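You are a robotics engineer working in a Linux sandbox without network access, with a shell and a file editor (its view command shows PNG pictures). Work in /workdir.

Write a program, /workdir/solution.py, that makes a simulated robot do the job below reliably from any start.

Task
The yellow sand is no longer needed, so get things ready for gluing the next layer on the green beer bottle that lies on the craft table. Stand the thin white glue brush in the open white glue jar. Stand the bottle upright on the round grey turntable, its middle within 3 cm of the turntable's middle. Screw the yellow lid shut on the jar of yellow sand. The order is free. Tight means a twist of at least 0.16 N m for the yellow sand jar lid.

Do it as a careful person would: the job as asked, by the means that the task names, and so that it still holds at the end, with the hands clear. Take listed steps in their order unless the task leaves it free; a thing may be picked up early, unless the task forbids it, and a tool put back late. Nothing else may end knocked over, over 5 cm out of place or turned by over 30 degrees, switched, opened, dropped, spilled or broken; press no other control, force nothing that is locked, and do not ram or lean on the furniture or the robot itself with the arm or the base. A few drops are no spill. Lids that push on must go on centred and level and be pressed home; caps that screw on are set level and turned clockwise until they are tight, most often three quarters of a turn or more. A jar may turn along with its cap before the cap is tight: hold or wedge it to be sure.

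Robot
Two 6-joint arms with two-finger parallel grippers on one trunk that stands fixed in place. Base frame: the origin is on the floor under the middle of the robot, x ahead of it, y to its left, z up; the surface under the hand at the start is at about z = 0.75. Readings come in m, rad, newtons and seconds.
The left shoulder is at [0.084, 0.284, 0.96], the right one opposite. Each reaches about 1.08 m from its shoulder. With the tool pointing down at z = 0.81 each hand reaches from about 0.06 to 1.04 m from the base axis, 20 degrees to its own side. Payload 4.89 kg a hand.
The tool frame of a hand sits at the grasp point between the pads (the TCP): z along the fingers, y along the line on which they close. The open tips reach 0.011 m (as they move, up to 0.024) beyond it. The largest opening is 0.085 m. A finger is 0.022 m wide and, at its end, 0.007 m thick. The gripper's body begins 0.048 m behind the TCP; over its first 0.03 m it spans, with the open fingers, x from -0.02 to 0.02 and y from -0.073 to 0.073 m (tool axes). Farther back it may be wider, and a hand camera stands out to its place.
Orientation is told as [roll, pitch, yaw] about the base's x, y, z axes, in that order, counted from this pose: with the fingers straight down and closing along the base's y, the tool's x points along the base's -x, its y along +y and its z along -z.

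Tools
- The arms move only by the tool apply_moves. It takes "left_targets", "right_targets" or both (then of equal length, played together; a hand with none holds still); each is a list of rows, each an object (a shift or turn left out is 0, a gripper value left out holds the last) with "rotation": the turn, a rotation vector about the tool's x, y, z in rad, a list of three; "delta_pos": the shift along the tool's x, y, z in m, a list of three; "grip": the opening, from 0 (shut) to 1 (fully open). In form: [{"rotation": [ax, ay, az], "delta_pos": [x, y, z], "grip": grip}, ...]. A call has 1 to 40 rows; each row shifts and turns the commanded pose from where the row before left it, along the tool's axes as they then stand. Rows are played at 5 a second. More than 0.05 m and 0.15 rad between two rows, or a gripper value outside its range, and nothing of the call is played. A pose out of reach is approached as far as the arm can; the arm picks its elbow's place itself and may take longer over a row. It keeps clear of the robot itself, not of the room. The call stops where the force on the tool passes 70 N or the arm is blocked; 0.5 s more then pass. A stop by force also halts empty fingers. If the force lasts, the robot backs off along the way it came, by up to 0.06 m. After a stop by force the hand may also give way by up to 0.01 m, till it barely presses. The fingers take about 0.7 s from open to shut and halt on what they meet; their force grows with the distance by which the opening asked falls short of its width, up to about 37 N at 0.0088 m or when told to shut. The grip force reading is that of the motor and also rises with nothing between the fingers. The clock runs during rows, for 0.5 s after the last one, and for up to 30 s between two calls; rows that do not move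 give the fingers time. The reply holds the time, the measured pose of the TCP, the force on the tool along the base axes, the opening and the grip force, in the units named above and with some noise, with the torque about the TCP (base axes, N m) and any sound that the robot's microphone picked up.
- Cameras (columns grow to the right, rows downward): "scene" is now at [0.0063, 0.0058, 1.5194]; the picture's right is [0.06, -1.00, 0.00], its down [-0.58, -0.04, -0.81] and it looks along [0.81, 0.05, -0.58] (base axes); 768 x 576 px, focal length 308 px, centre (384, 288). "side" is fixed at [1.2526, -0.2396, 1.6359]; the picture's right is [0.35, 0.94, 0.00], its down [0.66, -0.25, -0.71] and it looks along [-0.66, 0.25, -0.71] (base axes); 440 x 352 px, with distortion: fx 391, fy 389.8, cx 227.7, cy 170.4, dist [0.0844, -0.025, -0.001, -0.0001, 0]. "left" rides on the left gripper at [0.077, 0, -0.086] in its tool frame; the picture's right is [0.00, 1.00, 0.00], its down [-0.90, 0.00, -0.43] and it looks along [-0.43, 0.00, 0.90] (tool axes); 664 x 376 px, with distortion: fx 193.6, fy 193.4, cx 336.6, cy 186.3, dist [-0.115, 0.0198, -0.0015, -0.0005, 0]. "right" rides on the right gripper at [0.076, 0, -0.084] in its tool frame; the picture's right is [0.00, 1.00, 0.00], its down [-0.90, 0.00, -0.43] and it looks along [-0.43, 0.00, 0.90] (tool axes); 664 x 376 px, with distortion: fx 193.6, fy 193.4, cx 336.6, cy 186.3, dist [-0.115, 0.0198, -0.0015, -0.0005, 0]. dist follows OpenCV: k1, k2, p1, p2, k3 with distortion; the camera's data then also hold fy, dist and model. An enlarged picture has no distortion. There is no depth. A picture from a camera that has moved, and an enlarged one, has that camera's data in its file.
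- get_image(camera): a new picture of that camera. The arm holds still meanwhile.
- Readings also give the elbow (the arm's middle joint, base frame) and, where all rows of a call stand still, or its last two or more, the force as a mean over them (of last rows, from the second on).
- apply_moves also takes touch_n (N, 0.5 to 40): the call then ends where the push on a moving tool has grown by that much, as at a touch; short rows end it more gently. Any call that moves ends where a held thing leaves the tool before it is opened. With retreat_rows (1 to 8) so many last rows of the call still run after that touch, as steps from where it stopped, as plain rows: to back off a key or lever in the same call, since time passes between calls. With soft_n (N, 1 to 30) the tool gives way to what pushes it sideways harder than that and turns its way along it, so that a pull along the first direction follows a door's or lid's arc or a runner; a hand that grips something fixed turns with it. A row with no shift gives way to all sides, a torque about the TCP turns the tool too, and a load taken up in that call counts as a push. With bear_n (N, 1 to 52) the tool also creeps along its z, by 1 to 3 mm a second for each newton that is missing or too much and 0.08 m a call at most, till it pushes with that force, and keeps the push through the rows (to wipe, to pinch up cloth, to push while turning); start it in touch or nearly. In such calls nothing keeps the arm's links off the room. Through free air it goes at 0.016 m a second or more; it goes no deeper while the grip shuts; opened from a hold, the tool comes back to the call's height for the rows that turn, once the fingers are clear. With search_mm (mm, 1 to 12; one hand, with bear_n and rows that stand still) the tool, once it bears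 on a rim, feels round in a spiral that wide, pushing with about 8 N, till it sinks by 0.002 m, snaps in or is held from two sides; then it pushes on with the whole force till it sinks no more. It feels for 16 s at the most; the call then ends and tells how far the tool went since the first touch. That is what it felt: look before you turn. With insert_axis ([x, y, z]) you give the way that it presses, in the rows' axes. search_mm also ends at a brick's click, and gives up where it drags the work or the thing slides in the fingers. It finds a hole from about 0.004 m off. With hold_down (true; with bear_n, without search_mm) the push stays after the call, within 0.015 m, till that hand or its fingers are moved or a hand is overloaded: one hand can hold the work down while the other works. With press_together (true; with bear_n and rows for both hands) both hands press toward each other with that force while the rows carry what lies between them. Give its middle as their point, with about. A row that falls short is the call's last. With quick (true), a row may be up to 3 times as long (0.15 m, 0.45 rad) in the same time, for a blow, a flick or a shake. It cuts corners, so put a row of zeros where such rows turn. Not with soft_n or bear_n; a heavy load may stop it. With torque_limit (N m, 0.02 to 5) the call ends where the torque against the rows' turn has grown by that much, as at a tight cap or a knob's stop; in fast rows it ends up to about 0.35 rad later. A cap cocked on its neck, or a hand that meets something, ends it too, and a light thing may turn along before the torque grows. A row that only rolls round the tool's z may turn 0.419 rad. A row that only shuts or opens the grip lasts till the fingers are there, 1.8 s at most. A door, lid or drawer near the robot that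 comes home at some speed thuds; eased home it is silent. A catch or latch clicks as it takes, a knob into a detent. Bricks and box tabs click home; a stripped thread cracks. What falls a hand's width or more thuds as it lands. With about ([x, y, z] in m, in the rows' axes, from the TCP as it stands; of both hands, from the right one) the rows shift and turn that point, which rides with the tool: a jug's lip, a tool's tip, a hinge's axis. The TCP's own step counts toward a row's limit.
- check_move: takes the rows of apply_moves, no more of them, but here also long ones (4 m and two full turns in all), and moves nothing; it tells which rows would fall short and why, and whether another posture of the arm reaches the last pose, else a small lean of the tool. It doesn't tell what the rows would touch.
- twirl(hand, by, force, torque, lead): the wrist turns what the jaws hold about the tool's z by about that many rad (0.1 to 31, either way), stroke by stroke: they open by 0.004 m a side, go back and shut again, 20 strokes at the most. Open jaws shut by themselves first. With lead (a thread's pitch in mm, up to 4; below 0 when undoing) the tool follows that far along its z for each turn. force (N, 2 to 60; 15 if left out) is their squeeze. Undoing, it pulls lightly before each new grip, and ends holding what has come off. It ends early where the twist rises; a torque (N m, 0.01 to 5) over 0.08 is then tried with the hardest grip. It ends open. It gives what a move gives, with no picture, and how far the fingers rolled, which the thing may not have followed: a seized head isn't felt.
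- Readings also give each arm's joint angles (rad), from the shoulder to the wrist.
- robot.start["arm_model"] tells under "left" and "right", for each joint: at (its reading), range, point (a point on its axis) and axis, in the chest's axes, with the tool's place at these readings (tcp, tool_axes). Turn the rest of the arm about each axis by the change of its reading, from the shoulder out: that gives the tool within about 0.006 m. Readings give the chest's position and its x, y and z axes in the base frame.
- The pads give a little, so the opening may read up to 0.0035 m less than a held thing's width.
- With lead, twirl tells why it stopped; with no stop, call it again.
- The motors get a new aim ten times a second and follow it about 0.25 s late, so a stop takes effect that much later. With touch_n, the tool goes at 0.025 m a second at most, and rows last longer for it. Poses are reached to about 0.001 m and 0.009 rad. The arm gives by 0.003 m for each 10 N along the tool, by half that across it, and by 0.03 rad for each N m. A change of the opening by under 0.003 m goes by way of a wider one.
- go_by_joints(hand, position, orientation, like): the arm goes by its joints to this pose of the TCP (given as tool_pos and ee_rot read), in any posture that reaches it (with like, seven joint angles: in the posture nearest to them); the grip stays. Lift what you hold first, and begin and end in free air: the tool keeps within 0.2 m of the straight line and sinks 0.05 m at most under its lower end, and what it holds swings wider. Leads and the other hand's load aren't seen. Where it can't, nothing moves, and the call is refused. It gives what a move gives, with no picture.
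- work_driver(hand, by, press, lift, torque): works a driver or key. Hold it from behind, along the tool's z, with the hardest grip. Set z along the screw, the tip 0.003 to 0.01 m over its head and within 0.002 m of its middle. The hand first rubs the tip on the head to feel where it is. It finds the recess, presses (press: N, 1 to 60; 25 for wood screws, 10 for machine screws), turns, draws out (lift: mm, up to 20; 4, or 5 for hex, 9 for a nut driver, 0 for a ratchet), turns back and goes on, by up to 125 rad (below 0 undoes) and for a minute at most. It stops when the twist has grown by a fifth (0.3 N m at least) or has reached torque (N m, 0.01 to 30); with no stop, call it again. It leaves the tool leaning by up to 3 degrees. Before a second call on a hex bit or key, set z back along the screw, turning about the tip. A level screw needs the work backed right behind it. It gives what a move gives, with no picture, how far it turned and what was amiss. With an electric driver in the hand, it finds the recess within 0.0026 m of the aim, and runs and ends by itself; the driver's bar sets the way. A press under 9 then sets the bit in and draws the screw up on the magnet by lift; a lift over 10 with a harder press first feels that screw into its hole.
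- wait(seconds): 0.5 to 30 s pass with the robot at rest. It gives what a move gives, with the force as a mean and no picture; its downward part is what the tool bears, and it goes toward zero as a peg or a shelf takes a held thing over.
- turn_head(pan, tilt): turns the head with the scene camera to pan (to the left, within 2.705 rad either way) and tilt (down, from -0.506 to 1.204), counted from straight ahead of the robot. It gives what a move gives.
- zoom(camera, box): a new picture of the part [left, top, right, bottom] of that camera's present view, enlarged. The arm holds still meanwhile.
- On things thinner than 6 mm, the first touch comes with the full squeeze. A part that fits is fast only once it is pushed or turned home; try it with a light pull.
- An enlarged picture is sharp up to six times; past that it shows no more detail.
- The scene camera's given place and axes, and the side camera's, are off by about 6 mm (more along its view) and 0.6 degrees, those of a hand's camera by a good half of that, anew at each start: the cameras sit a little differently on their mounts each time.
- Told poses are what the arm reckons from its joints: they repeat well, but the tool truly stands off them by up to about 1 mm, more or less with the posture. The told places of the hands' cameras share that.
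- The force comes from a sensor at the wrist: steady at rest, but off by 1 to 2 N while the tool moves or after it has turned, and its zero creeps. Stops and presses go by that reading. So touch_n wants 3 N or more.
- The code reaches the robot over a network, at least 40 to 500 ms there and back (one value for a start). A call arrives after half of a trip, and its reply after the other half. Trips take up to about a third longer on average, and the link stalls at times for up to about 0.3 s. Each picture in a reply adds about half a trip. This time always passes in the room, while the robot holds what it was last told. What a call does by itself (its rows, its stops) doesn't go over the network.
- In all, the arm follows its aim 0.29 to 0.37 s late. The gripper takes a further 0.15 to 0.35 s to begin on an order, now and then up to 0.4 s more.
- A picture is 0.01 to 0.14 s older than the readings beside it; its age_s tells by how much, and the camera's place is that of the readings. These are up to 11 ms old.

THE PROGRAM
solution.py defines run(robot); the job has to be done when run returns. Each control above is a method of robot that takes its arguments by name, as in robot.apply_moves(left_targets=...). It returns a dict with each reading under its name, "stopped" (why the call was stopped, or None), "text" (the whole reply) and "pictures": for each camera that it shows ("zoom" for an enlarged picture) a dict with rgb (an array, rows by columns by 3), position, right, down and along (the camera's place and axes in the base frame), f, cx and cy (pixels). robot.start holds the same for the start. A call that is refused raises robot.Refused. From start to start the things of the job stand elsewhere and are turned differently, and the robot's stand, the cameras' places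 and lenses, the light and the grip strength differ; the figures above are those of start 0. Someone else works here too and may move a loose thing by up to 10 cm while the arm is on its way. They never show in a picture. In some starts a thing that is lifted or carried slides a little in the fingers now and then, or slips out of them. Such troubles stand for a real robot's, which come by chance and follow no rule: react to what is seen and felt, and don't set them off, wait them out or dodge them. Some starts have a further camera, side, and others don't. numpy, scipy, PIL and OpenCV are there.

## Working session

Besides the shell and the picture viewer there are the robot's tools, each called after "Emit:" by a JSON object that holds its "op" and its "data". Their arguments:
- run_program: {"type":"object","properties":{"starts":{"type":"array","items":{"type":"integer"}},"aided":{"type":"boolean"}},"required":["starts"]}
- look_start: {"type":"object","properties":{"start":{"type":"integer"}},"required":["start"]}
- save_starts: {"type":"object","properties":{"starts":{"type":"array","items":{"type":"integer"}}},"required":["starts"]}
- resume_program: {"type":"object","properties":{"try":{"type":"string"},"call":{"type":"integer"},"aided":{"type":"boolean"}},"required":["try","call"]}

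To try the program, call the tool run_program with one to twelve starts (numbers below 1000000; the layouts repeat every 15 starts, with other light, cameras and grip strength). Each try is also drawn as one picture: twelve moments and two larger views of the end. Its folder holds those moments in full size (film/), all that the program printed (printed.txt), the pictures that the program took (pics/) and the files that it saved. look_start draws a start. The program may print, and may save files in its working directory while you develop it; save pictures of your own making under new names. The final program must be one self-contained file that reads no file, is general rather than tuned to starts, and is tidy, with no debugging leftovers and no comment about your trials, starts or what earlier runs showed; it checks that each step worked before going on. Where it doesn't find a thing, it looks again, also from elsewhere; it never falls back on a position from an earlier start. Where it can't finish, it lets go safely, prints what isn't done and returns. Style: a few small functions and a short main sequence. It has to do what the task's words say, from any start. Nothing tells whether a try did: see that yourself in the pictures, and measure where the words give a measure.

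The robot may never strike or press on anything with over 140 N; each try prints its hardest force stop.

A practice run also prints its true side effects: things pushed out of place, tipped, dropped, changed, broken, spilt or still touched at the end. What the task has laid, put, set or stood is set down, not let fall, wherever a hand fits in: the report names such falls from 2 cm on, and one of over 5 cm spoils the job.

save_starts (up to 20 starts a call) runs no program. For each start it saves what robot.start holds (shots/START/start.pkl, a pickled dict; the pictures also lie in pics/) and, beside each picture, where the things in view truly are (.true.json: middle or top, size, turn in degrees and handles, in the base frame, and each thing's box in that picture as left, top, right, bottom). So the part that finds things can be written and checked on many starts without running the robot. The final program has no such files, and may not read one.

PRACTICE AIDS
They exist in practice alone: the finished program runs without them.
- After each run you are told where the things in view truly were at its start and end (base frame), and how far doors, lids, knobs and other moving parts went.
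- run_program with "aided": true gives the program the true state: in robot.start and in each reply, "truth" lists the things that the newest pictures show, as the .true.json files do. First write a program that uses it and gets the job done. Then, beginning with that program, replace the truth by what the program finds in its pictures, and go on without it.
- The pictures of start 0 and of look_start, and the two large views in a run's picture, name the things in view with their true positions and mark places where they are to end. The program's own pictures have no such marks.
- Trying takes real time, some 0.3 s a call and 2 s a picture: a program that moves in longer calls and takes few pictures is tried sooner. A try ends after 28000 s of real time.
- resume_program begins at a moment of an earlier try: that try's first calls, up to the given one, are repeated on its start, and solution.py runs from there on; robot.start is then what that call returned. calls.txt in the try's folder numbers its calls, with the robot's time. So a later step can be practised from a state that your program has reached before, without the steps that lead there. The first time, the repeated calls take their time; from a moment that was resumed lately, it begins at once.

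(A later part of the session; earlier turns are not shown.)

View /workdir/out/m0.png

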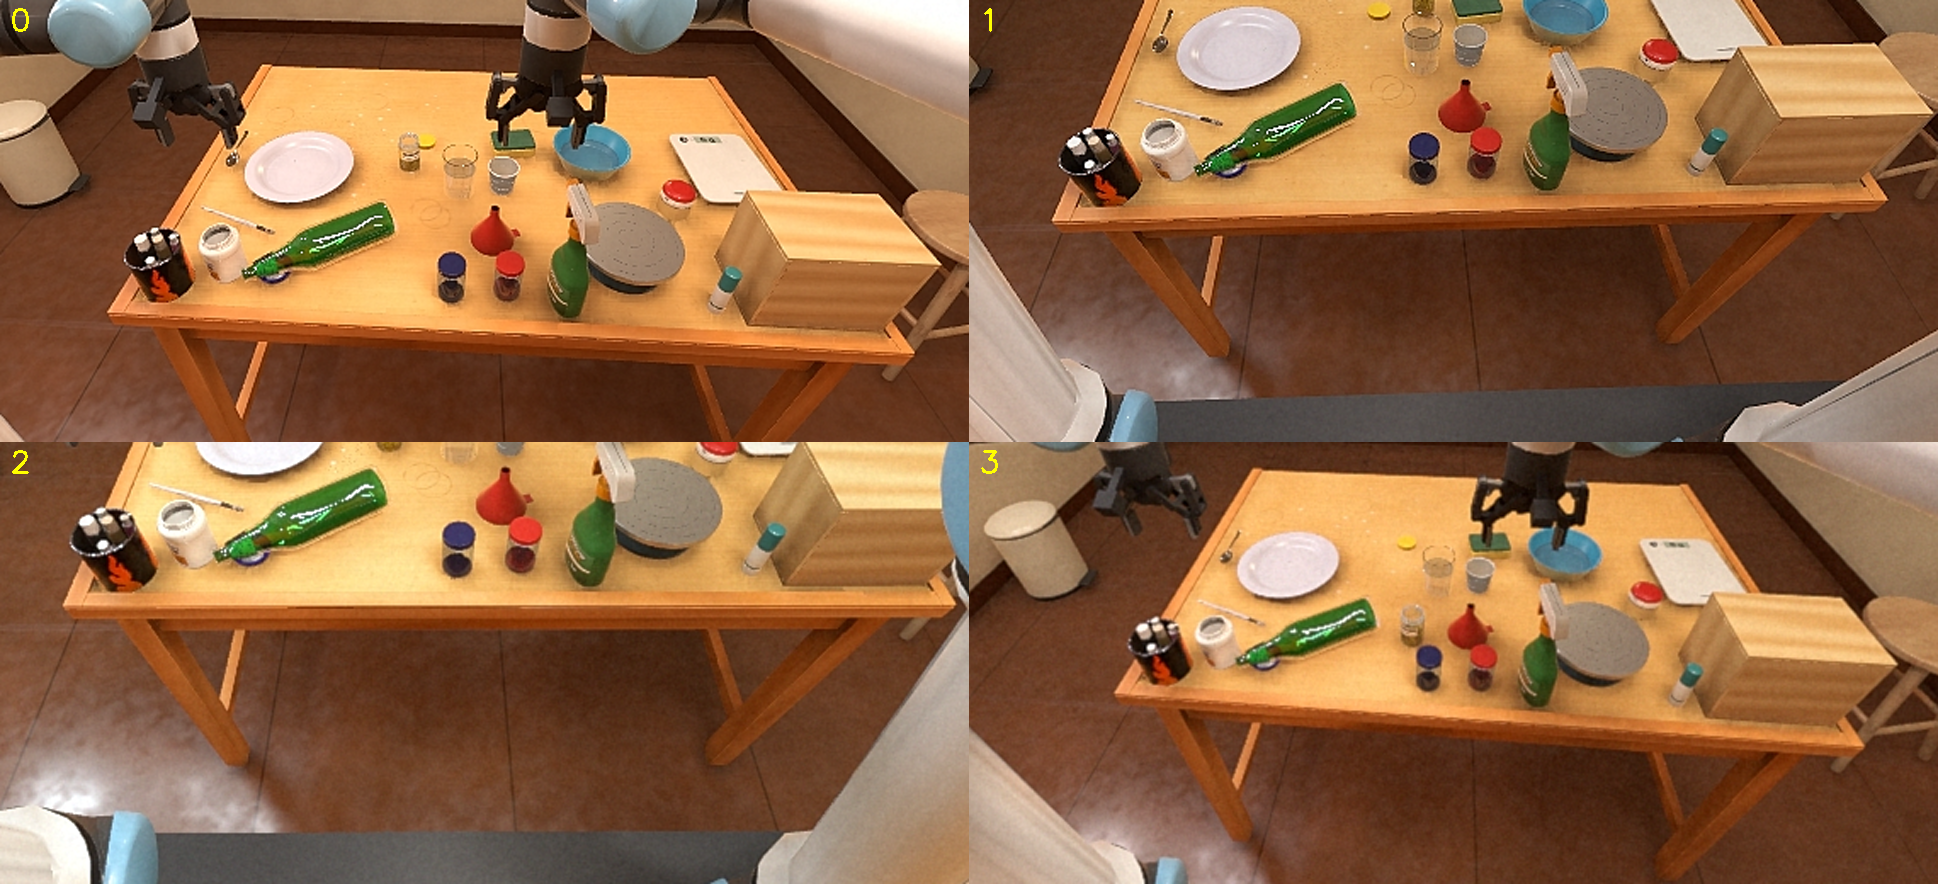

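View /workdir/out/m1.png

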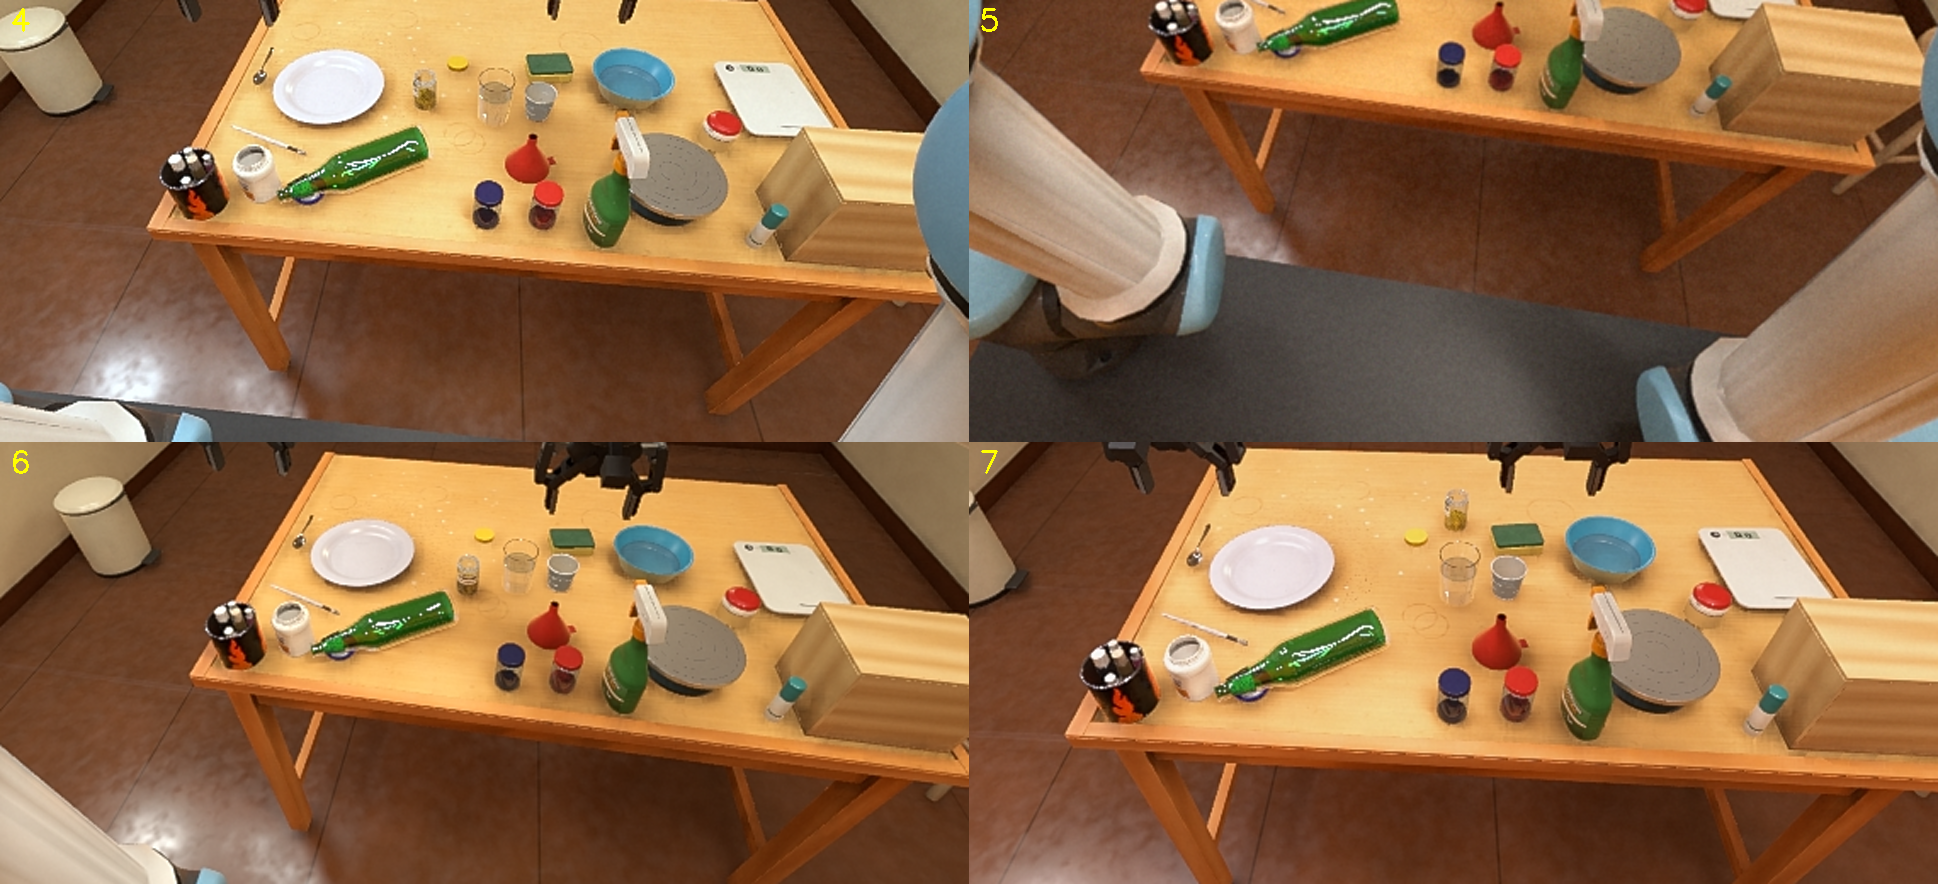

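View /workdir/out/m2.png

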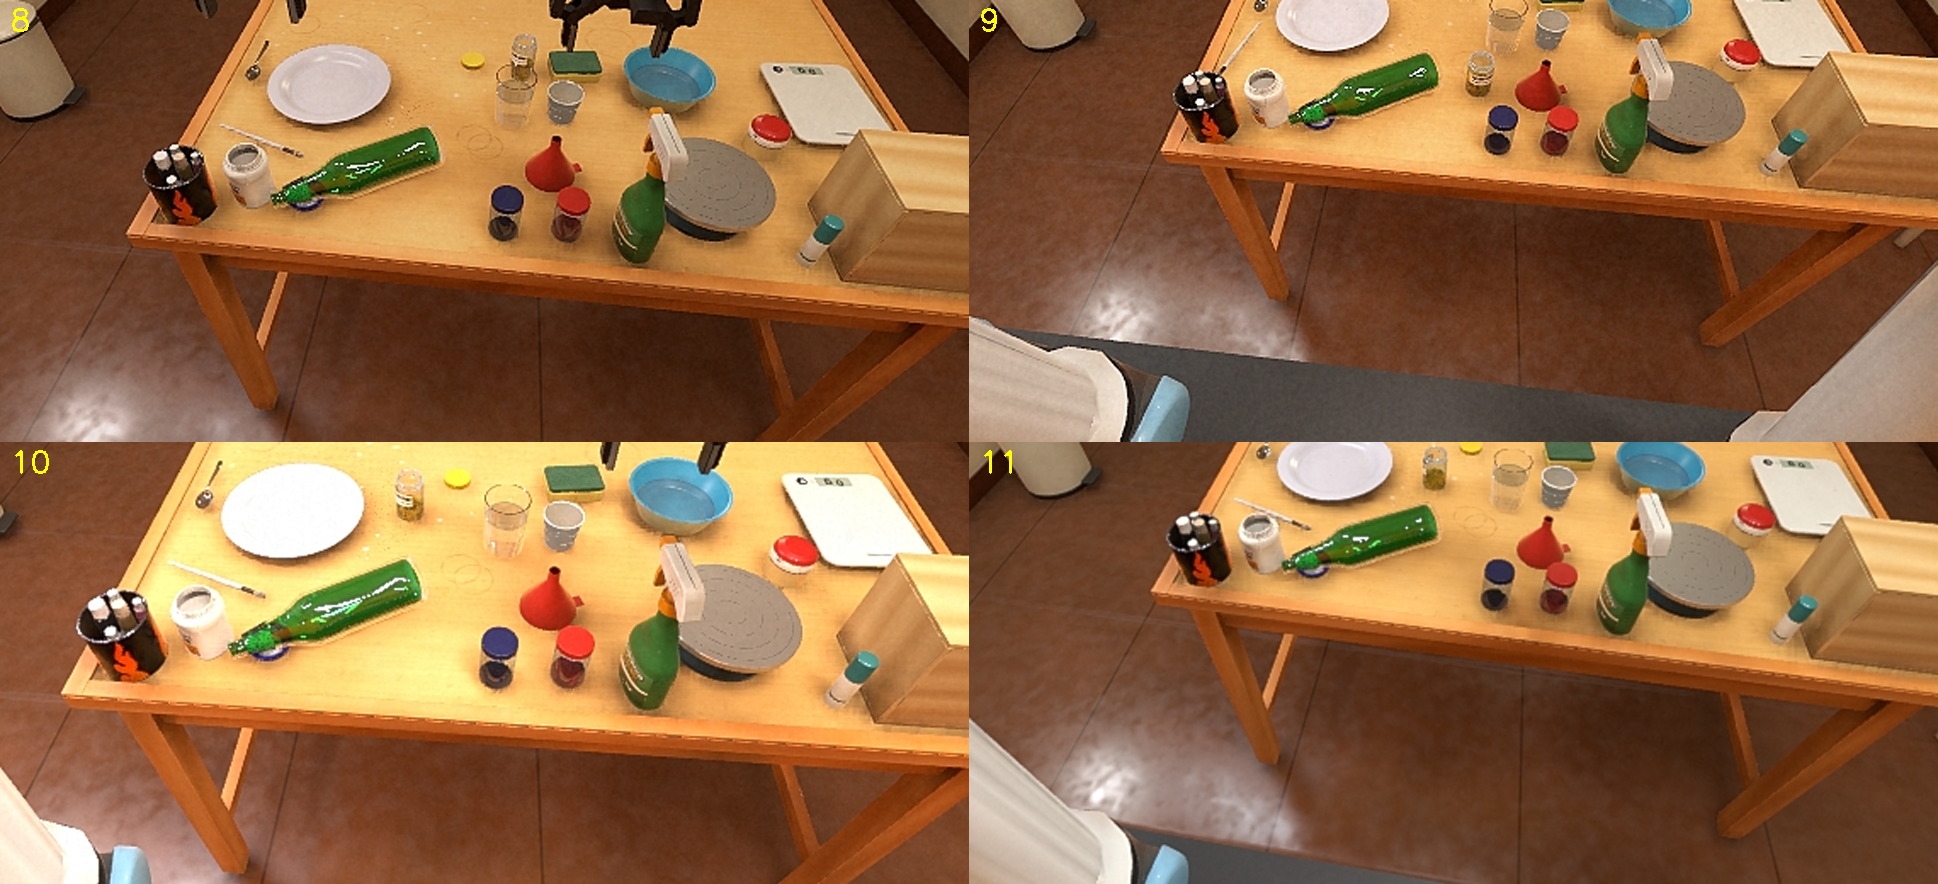

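View /workdir/out/m3.png

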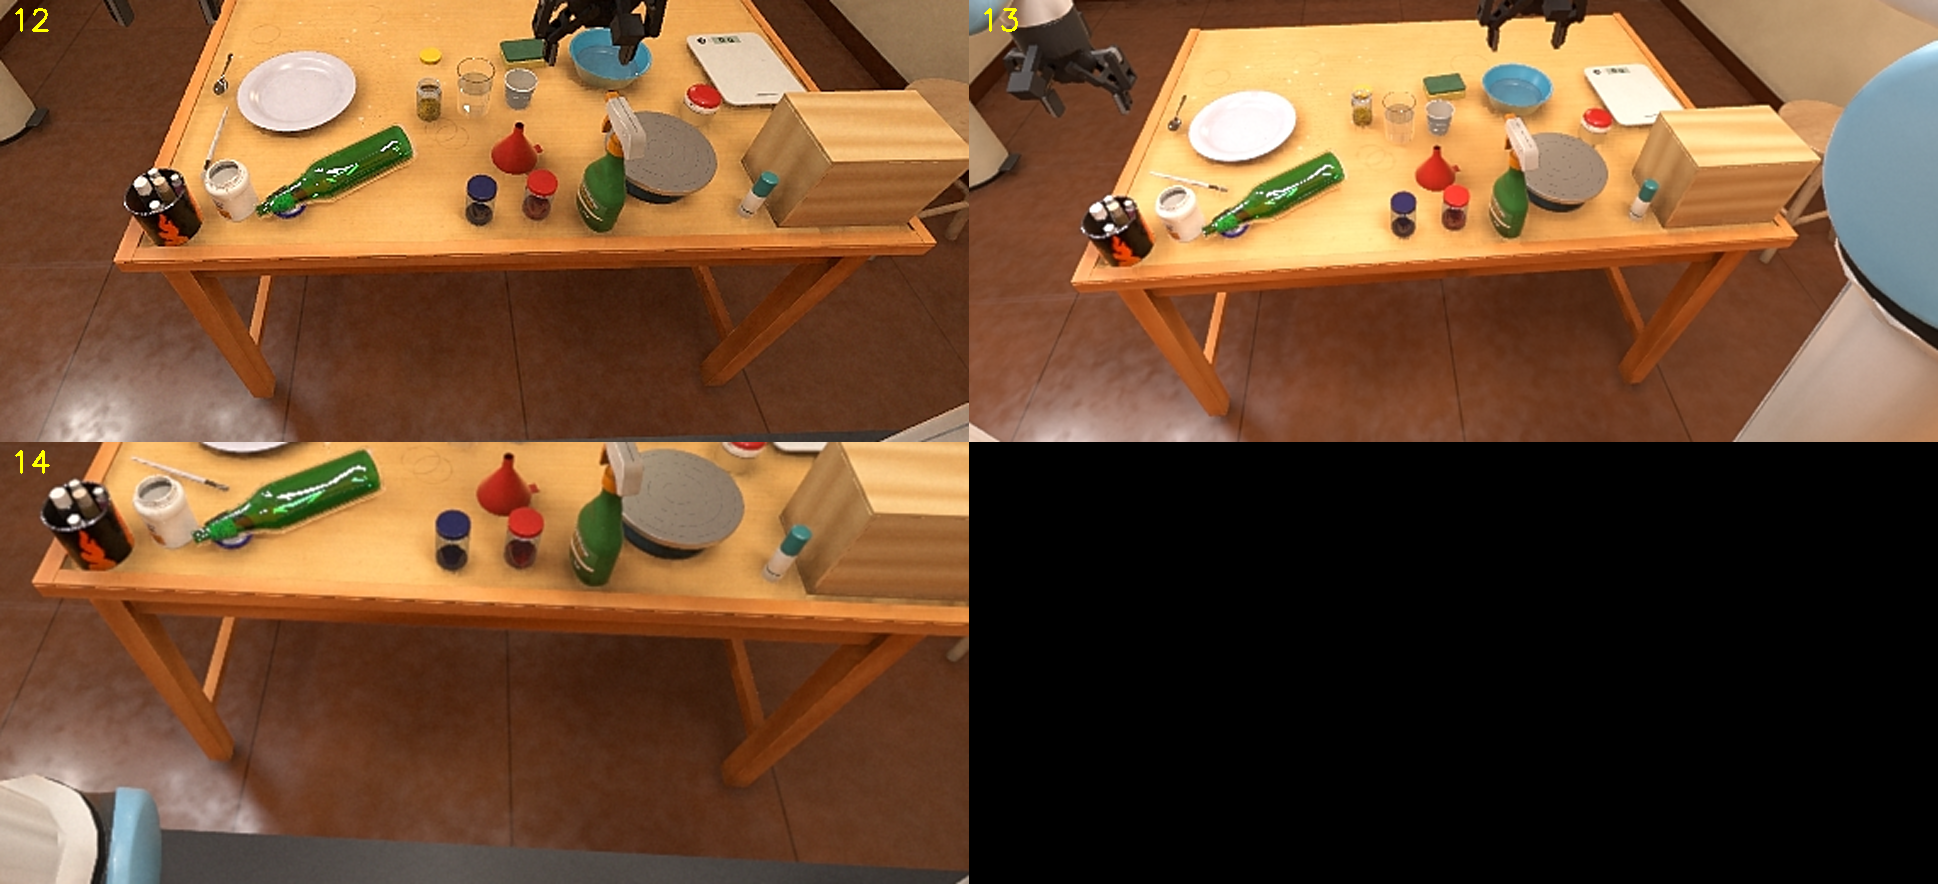

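```bash
cd /workdir; cat > dev/base.py <<'E'
import time
import numpy as np, cv2
from scipy.spatial.transform import Rotation as Rot
from PIL import Image
R0=np.diag([-1.,1,-1])
class Bot:
    def __init__(s,robot):
        s.r=robot; s.last=robot.start; s.n=0
    def call(s,name,**k):
        r=getattr(s.r,name)(**k)
        if 'left_tool_pos' in r: s.last=r
        return r
    def pose(s,h):
        return np.array(s.last[h+'_tool_pos']), Rot.from_euler('xyz',s.last[h+'_ee_rot']).as_matrix()@R0
    def rows(s,h,p,R,grip=None,step=.04,astep=.12):
        p0,Ra=s.pose(h); p=np.array(p,float)
        rv=Rot.from_matrix(Ra.T@R).as_rotvec()
        n=max(1,int(np.ceil(max(np.linalg.norm(p-p0)/step,np.linalg.norm(rv)/astep))))
        out=[];Rc=Ra
        for i in range(n):
            row={'rotation':(rv/n).tolist(),'delta_pos':(Rc.T@(p-p0)/n).tolist()}
            if grip is not None: row['grip']=grip
            out.append(row); Rc=Rc@Rot.from_rotvec(rv/n).as_matrix()
        return out
    def move(s,h,p,R,grip=None,step=.04,astep=.12,**k):
        rows=s.rows(h,p,R,grip,step,astep)
        for i in range(0,len(rows),40):
            r=s.call('apply_moves',**{h+'_targets':rows[i:i+40]},**k)
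            if r['stopped']: print('STOP',r['stopped']); break
        return r
    def grip(s,h,g):
        return s.call('apply_moves',**{h+'_targets':[{'grip':g}]})
def ori(roll=0,pitch=0,yaw=0): return Rot.from_euler('xyz',[roll,pitch,yaw]).as_matrix()@R0
def proj(pic,P):
    d=np.array(P)-pic['position']; z=d@pic['along']; x=d@pic['right']/z; y=d@pic['down']/z
    if 'dist' in pic:
        k1,k2,p1,p2,k3=pic['dist']; r2=x*x+y*y; k=1+k1*r2+k2*r2*r2+k3*r2**3
        x,y=x*k+2*p1*x*y+p2*(r2+2*x*x), y*k+p1*(r2+2*y*y)+2*p2*x*y
    return np.array([pic['cx']+pic['f']*x,pic['cy']+pic.get('fy',pic['f'])*y])
E
cat dev/base.py > solution.py; cat >> solution.py <<'E'
def zoomat(b,cam,P,half):
    pic=b.call('get_image',camera=cam)['pictures'][cam]
    u,v=proj(pic,P); H,W=pic['rgb'].shape[:2]
    box=[int(max(0,u-half)),int(max(0,v-half*.75)),int(min(W,u+half)),int(min(H,v+half*.75))]
    r=b.call('zoom',camera=cam,box=box)
    print('zoom',cam,box,{k:(v.shape if k=='rgb' else v) for k,v in r['pictures']['zoom'].items()})
    return r
def run(robot):
    b=Bot(robot)
    print([k for k in dir(robot) if not k.startswith('_')])
    t=time.time()
    r=b.move('left',[0.66,0.42,0.98],ori())
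    print(time.time()-t, list(r.keys()), list(r['pictures'].keys()))
    print(r['text'])
    r=zoomat(b,'left',[0.66,0.42,0.76],110); print(list(r.keys())); print(r['text'])
    zoomat(b,'left',[0.6,0.26,0.78],130)
    b.move('left',[0.88,0.10,1.0],ori())
    b.move('left',[0.92,0.10,0.92],ori())
    r=zoomat(b,'left',[0.9,0.10,0.78],80)
    print(r.get('truth'))
    b.move('left',[0.88,0.10,1.05],ori())
    b.move('left',[0.5,0.6,1.2],ori())
    b.move('right',[0.65,-0.3,1.1],ori())
    zoomat(b,'right',[0.635,-0.305,0.81],110)
    b.move('right',[0.5,-0.6,1.2],ori())
    r=b.call('turn_head',pan=0.0,tilt=0.8); print(r['text'], list(r['pictures']))
    zoomat(b,'scene',[0.88,0.05,0.78],50)
    zoomat(b,'scene',[0.62,0.33,0.78],70)
    zoomat(b,'scene',[0.62,-0.3,0.8],70)
    zoomat(b,'scene',[0.75,0.0,0.8],220)
E
```

```text
(no output)
```

Emit:
{"op": "run_program", "data": {"starts": [0], "aided": true}}

```text
start 0: the program ran to its end; ended at 19 s after 24 calls; force stops 0; side effects: none; picture: runs/002_start0/film.png
truly, at the start (base frame, m): glue brush middle [0.693, 0.432, 0.754], turned -110.0 degrees; glue jar middle [0.578, 0.404, 0.797], turned 90.0 degrees; beer bottle middle [0.614, 0.24, 0.787], turned -148.0 degrees; banding wheel top [0.635, -0.305, 0.812], turned 90.0 degrees; yellow sand jar middle [0.873, 0.105, 0.789], turned -78.0 degrees; small spray bottle trigger middle [0.59, -0.179, 0.93], turned to -0.0 degrees (shut 0.0, open 20.0); pink paint tube cap middle [0.565, 0.473, 0.845], turned 37.0 degrees; paint bottle cap middle [0.55, 0.487, 0.85], turned 60.0 degrees; paint bottle cap middle [0.539, 0.507, 0.862], turned 110.0 degrees; purple paint tube cap middle [0.515, 0.486, 0.845], turned -67.0 degrees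; white paint tube cap middle [0.575, 0.509, 0.846], turned 108.0 degrees; red sand jar lid middle [0.558, -0.09, 0.826], turned 87.0 degrees; pink paint tube middle [0.562, 0.476, 0.8], turned 37.0 degrees; small spray bottle middle [0.56, -0.185, 0.862], turned -170.0 degrees; purple paint tube middle [0.521, 0.489, 0.801], turned -67.0 degrees; paint bottle middle [0.55, 0.487, 0.804], turned 60.0 degrees
truly, at the end (base frame, m): glue brush middle [0.693, 0.432, 0.754], turned -110.0 degrees; glue jar middle [0.578, 0.404, 0.797], turned 90.0 degrees; beer bottle middle [0.614, 0.24, 0.787], turned -148.0 degrees; banding wheel top [0.635, -0.305, 0.812], turned 90.0 degrees; yellow sand jar middle [0.873, 0.105, 0.789], turned -78.0 degrees; paint bottle cap middle [0.539, 0.507, 0.862], turned 110.0 degrees; spares drawer middle [0.591, -0.529, 0.867], slid to 0.0 (shut 0.0, open 0.095); paint bottle cap middle [0.55, 0.487, 0.85], turned 60.0 degrees; purple paint tube cap middle [0.515, 0.486, 0.845], turned -67.0 degrees; white paint tube cap middle [0.575, 0.509, 0.846], turned 108.0 degrees; mini drawer chest middle [0.585, -0.58, 0.835], turned 90.0 degrees; pink paint tube cap middle [0.565, 0.473, 0.845], turned 37.0 degrees; paint bottle middle [0.539, 0.507, 0.81], turned 110.0 degrees; purple paint tube middle [0.521, 0.489, 0.801], turned -67.0 degrees; pink paint tube middle [0.562, 0.476, 0.8], turned 37.0 degrees; paint bottle middle [0.55, 0.487, 0.804], turned 60.0 degrees
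truly, parts that move: small spray bottle trigger turns from 0 (shut) to 20 (open) degrees: -0 at the start, -0 to -0 on the way, -0 at the end; banding wheel plate turns from 0 (shut) to 360 (open) degrees: -0 at the start, -0 to -0 on the way, -0 at the end; spares drawer slides from 0 (shut) to 95 (open) mm: 0 at the start, 0 to 0 on the way, 0 at the end; dial turns from 0 (shut) to 355 (open) degrees: 0 at the start, 0 to 0 on the way, 0 at the end; tubes drawer slides from 0 (shut) to 95 (open) mm: 0 at the start, 0 to 0 on the way, 0 at the end; corks drawer slides from 0 (shut) to 95 (open) mm: 0 at the start, 0 to 0 on the way, 0 at the end
7, 0.078], 'yaw': 78.0, 'tilt': 0, 'foot_top_z': [0.75, 0.828]}, {'name': 'plate', 'centre': [0.846, 0.343, 0.761], 'size': [0.233, 0.233, 0.022], 'yaw': 90.0, 'tilt': 0, 'foot_top_z': [0.75, 0.772]}]
zoom right [223, 47, 443, 212] {'position': array([ 0.5734, -0.2995,  1.1854]), 'right': array([2.0e-04, 1.0e+00, 2.2e-03]), 'down': array([ 0.9019, -0.0011,  0.4318]), 'along': array([ 0.4318,  0.0018, -0.9019]), 'f': 403.2, 'cx': 340.3, 'cy': 320.4, 'age_s': 0.107, 'rgb': (377, 664, 3)}
t: 17.6
left_tool_pos: [0.4999, 0.5997, 1.2003]
left_ee_rot: [0.003, -0.004, -0.002]
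left_force: [-0.2, -0.2, -0.1]
left_torque: [0.05, -0.02, -0.01]
left_width: 0.0851
left_grasp_force: 0.0
left_joint angles: [-0.674, -0.077, 0.0, 1.497, 1.426, 1.571, -0.674]
left_elbow: [0.039, 0.3942, 1.384]
right_tool_pos: [0.5008, -0.5996, 1.2018]
right_ee_rot: [-0.004, 0.002, 0.0]
right_force: [0.2, 0.1, 0.3]
right_torque: [-0.02, 0.01, -0.02]
right_width: 0.0851
right_grasp_force: 0.0
right_joint angles: [-0.67, -0.072, 0.0, 1.489, 1.417, 1.574, -0.67]
right_elbow: [0.041, -0.3958, 1.384]
chest position: [-0.0001, 0.0, 0.9601]
chest axes: [[1.0, 0.0, 0.0], [0.0, 1.0, 0.0], [0.0, 0.0, 1.0]]
head pan, tilt: [0.0, 0.799] []
zoom scene [320, 215, 420, 290] {'position': array([-1.3000e-03,  1.0000e-04,  1.5037e+00]), 'right': array([ 2.e-04, -1.e+00,  0.e+00]), 'down': array([-7.172e-01, -2.000e-04, -6.968e-01]), 'along': array([ 6.968e-01,  2.000e-04, -7.172e-01]), 'f': 2365.4, 'cx': 491.5, 'cy': 560.6, 'age_s': 0.101, 'rgb': (576, 768, 3)}
zoom scene [207, 254, 347, 359] {'position': array([-1.3000e-03,  1.0000e-04,  1.5037e+00]), 'right': array([ 2.e-04, -1.e+00,  0.e+00]), 'down': array([-7.172e-01, -2.000e-04, -6.968e-01]), 'along': array([ 6.968e-01,  2.000e-04, -7.172e-01]), 'f': 1689.6, 'cx': 971.0, 'cy': 186.5, 'age_s': 0.096, 'rgb': (576, 768, 3)}
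zoom scene [412, 250, 552, 355] {'position': array([-1.3000e-03,  1.0000e-04,  1.5037e+00]), 'right': array([ 2.e-04, -1.e+00,  0.e+00]), 'down': array([-7.172e-01, -2.000e-04, -6.968e-01]), 'along': array([ 6.968e-01,  2.000e-04, -7.172e-01]), 'f': 1689.6, 'cx': -153.6, 'cy': 208.5, 'age_s': 0.092, 'rgb': (576, 768, 3)}
zoom scene [164, 108, 604, 438] {'position': array([-1.3000e-03,  1.0000e-04,  1.5037e+00]), 'right': array([ 2.e-04, -1.e+00,  0.e+00]), 'down': array([-7.172e-01, -2.000e-04, -6.968e-01]), 'along': array([ 6.968e-01,  2.000e-04, -7.172e-01]), 'f': 537.6, 'cx': 384.0, 'cy': 314.2, 'age_s': 0.093, 'rgb': (576, 768, 3)}
```

```bash
cd /workdir/runs/002_start0; ls . pics film | head -120; cat calls.txt | cut -c1-200; head -c 3500 printed.txt
```

```text
.:
calls.txt
film
film.png
pics
printed.txt
solution.py

film:
00_0s.png
01_5s.png
02_5s.png
03_12s.png
04_18s.png
05_18s.png
06_18s.png
07_18s.png
08_18s.png
09_19s.png
10_19s.png
11_19s.png

pics:
000_left.json
000_left.png
000_right.json
000_right.png
000_scene.json
000_scene.png
000_side.json
000_side.png
002_left.json
002_left.png
003_zoom.json
003_zoom.png
004_left.json
004_left.png
005_zoom.json
005_zoom.png
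009_left.json
009_left.png
010_zoom.json
010_zoom.png
015_right.json
015_right.png
016_zoom.json
016_zoom.png
020_scene.json
020_scene.png
021_zoom.json
021_zoom.png
022_scene.json
022_scene.png
023_zoom.json
023_zoom.png
024_scene.json
024_scene.png
025_zoom.json
025_zoom.png
026_scene.json
026_scene.png
027_zoom.json
027_zoom.png
1 1.6 s apply_moves
2 1.7 s get_image
3 1.9 s zoom
4 2.0 s get_image
5 2.1 s zoom
6 5.2 s apply_moves
7 6.1 s apply_moves
8 6.2 s get_image
9 6.3 s zoom
10 7.3 s apply_moves
11 11.7 s apply_moves
12 13.6 s apply_moves
13 13.7 s get_image
14 13.8 s zoom
15 16.4 s apply_moves
16 17.6 s turn_head
17 17.7 s get_image
18 17.8 s zoom
19 18.0 s get_image
20 18.2 s zoom
21 18.4 s get_image
22 18.5 s zoom
23 18.7 s get_image
24 18.9 s zoom
['Refused', 'start']
1.41867995262146 ['stopped', 'text', 't', 'left_tool_pos', 'left_ee_rot', 'left_force', 'left_torque', 'left_width', 'left_grasp_force', 'left_joint angles', 'left_elbow', 'right_tool_pos', 'right_ee_rot', 'right_force', 'right_torque', 'right_width', 'right_grasp_force', 'right_joint angles', 'right_elbow', "left joints allow a turn about the tool's z of", 'chest position', 'chest axes', 'head pan, tilt', 'truth', 'pictures'] []
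t: 1.6
left_tool_pos: [0.6601, 0.4195, 0.9801]
left_ee_rot: [-0.002, 0.004, 0.0]
left_force: [0.2, 0.3, 0.4]
left_torque: [-0.05, 0.02, -0.02]
left_width: 0.0851
left_grasp_force: 0.1
left_joint angles: [-0.225, 0.29, 0.0, 1.66, 1.946, 1.571, -0.225]
left_elbow: [0.18, 0.44, 1.3669]
right_tool_pos: [0.5505, -0.1056, 1.0954]
right_ee_rot: [0.002, -0.002, 0.0]
right_force: [0.1, 0.4, -0.1]
right_torque: [-0.05, 0.01, -0.02]
right_width: 0.0851
right_grasp_force: 0.1
right_joint angles: [0.339, 0.182, 0.0, 1.494, 1.676, 1.571, 0.337]
right_elbow: [0.1301, -0.3882, 1.378]
left joints allow a turn about the tool's z of: [2.793, -3.142]
chest position: [-0.0001, 0.0, 0.9601]
chest axes: [[1.0, 0.0, 0.0], [0.0, 1.0, 0.0], [0.0, 0.0, 1.0]]
head pan, tilt: [0.063, 0.623]
zoom left [226, 65, 446, 230] {'position': array([0.5828, 0.4197, 1.0659]), 'right': array([ 1.3e-03,  1.0e+00, -4.0e-04]), 'down': array([ 0.9028, -0.001 ,  0.4301]), 'along': array([ 4.301e-01, -9.000e-04, -9.028e-01]), 'f': 410.1, 'cx': 332.9, 'cy': 279.3, 'age_s': 0.093, 'rgb': (377, 664, 3)}
['stopped', 'text', '2.12 times; it has an f, cx and cy of its own', 'truth', 'pictures']
2.12 times; it has an f, cx and cy of its own
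zoom left [96, 14, 356, 209] {'position': array([0.5827, 0.4198, 1.0659]), 'right': array([ 1.1e-03,  1.0e+00, -1.0e-04]), 'down': array([ 0.9025, -0.001 ,  0.4307]), 'along': array([ 4.307e-01, -6.000e-04, -9.025e-01]), 'f': 314.8, 'cx': 546.8, 'cy': 331.6, 'age_s': 0.116, 'rgb': (377, 664, 3)}
zoom left [255, 98, 415, 218] {'position': array([0.8044, 0.1005, 1.0755]), 'right': array([4.0e-04, 1.0e+00, 3.8e-03]), 'down': array([ 0.8983, -0.002 ,  0.4392]), 'along': array([ 0.4392,  0.0033, -0.8983]), 'f': 584.3, 'cx': 336.9, 'cy': 278.2, 'age_s': 0.092, 'rgb': (377, 664, 3)}
[{'name': 'glue brush', 'centre': [0.693, 0.432, 0.754], 'size': [0.183, 0.008, 0.008], 'yaw': -110.0, 'tilt': 1, 'foot_top_z': [0.748, 0.76]}, {'name': 'glue jar', 'centre': [0.578, 0.404, 0.797], 'size': [0.067, 0.067, 0.094], 'yaw': 90.0, 'tilt': 0, 'foot_top_z': [0.75, 0.843]}, {'name': 'beer bottle', 'centre': [0.614, 0.24, 0.787], 'size': [0.077, 0.077, 0.278], 'yaw': -148.0, 'tilt': 90, 'foot_top_z': [0.742, 0.833]}, {'name': 'banding wheel', 'top': [0.635, -0.305, 0.812], 'size': [0.124, 0.124], 'yaw': 90.0}, {'name': 'yellow sand jar', 'centre': [0.873, 0.105, 0.789], 'size': [0.047, 0.047, 0.078], 'yaw': -78.0, 'tilt': 0, 'foot_top_z': [0.75, 0.828]}, {'name': 'small spray bottle trigger', 'centre': [0.59, -0.179, 0.93], 'handles': [[0.597, -0.178, 0.925]], 'moves': 'turns', 'axis': [-0.17, 0.98, 0.0], 'pivot': [0.586, -0.18, 0.953], 'now': -0.0, 'shut_open': [0.0, 20.0]}, {'name': 'rinsing glass', 'centre': [0.8, -0.005, 0.8], 'size': [0.07, 0.068, 0.1], 'yaw': 90.0, 'tilt': 0, 'foot_top_z': [0.75, 0.85]}, {'name': 'yellow sand jar lid', 'centre': [0.955, 0.075, 0.755], 'size': [0.048, 0.047, 0.011], 'yaw': 90.0, 'tilt': 0, 'foot_top_z': [0.75, 0.761]}, {'name': 'red sand jar lid', 'centre':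 [0.558, -0.09, 0.826], 'size': [0
```

```bash
cd /workdir/runs/002_start0/pics; python3 -c "
from PIL import Image
import numpy as np
a=[np.array(Image.open(f'{n}_zoom.png'))[:,:,:3] for n in ['003','005','010','016']]
Image.fromarray(np.vstack([np.hstack(a[:2]),np.hstack(a[2:])])).save('/workdir/out/a.png')
a=[np.array(Image.open(f'{n}_zoom.png'))[:,:,:3] for n in ['021','023','025','027']]
Image.fromarray(np.vstack([np.hstack(a[:2]),np.hstack(a[2:])])).save('/workdir/out/b.png')
"; grep -o "{'name[^}]*}" ../printed.txt | cut -c1-200 | tail -12
```

```text
{'name': 'yellow sand jar', 'centre': [0.873, 0.105, 0.789], 'size': [0.047, 0.047, 0.078], 'yaw': -78.0, 'tilt': 0, 'foot_top_z': [0.75, 0.828]}
{'name': 'small spray bottle trigger', 'centre': [0.59, -0.179, 0.93], 'handles': [[0.597, -0.178, 0.925]], 'moves': 'turns', 'axis': [-0.17, 0.98, 0.0], 'pivot': [0.586, -0.18, 0.953], 'now': -0.0, '
{'name': 'rinsing glass', 'centre': [0.8, -0.005, 0.8], 'size': [0.07, 0.068, 0.1], 'yaw': 90.0, 'tilt': 0, 'foot_top_z': [0.75, 0.85]}
{'name': 'yellow sand jar lid', 'centre': [0.955, 0.075, 0.755], 'size': [0.048, 0.047, 0.011], 'yaw': 90.0, 'tilt': 0, 'foot_top_z': [0.75, 0.761]}
{'name': 'red sand jar lid', 'centre': [0.558, -0.09, 0.826], 'size': [0.048, 0.047, 0.011], 'yaw': 87.0, 'tilt': 0, 'foot_top_z': [0.82, 0.831]}
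{'name': 'small spray bottle', 'centre': [0.56, -0.185, 0.862], 'size': [0.099, 0.052, 0.225], 'yaw': -170.0, 'tilt': 0, 'foot_top_z': [0.75, 0.975]}
{'name': 'blue sand jar lid', 'centre': [0.55, 0.005, 0.826], 'size': [0.048, 0.047, 0.011], 'yaw': 78.0, 'tilt': 0, 'foot_top_z': [0.82, 0.831]}
{'name': 'mixing cup', 'centre': [0.815, -0.095, 0.78], 'size': [0.062, 0.06, 0.06], 'yaw': 90.0, 'tilt': 0, 'foot_top_z': [0.75, 0.81]}
{'name': 'red sand jar', 'centre': [0.558, -0.09, 0.789], 'size': [0.047, 0.047, 0.078], 'yaw': 87.0, 'tilt': 0, 'foot_top_z': [0.75, 0.828]}
{'name': 'sponge', 'centre': [0.945, -0.125, 0.766], 'corners': [[0.909, -0.084, 0.753], [0.922, -0.173, 0.753], [0.981, -0.165, 0.767], [0.968, -0.076, 0.779]], 'top_z': 0.782}
{'name': 'blue sand jar', 'centre': [0.55, 0.005, 0.789], 'size': [0.047, 0.047, 0.078], 'yaw': 78.0, 'tilt': 0, 'foot_top_z': [0.75, 0.828]}
{'name': 'plate', 'centre': [0.846, 0.343, 0.761], 'size': [0.233, 0.233, 0.022], 'yaw': 90.0, 'tilt': 0, 'foot_top_z': [0.75, 0.772]}
```

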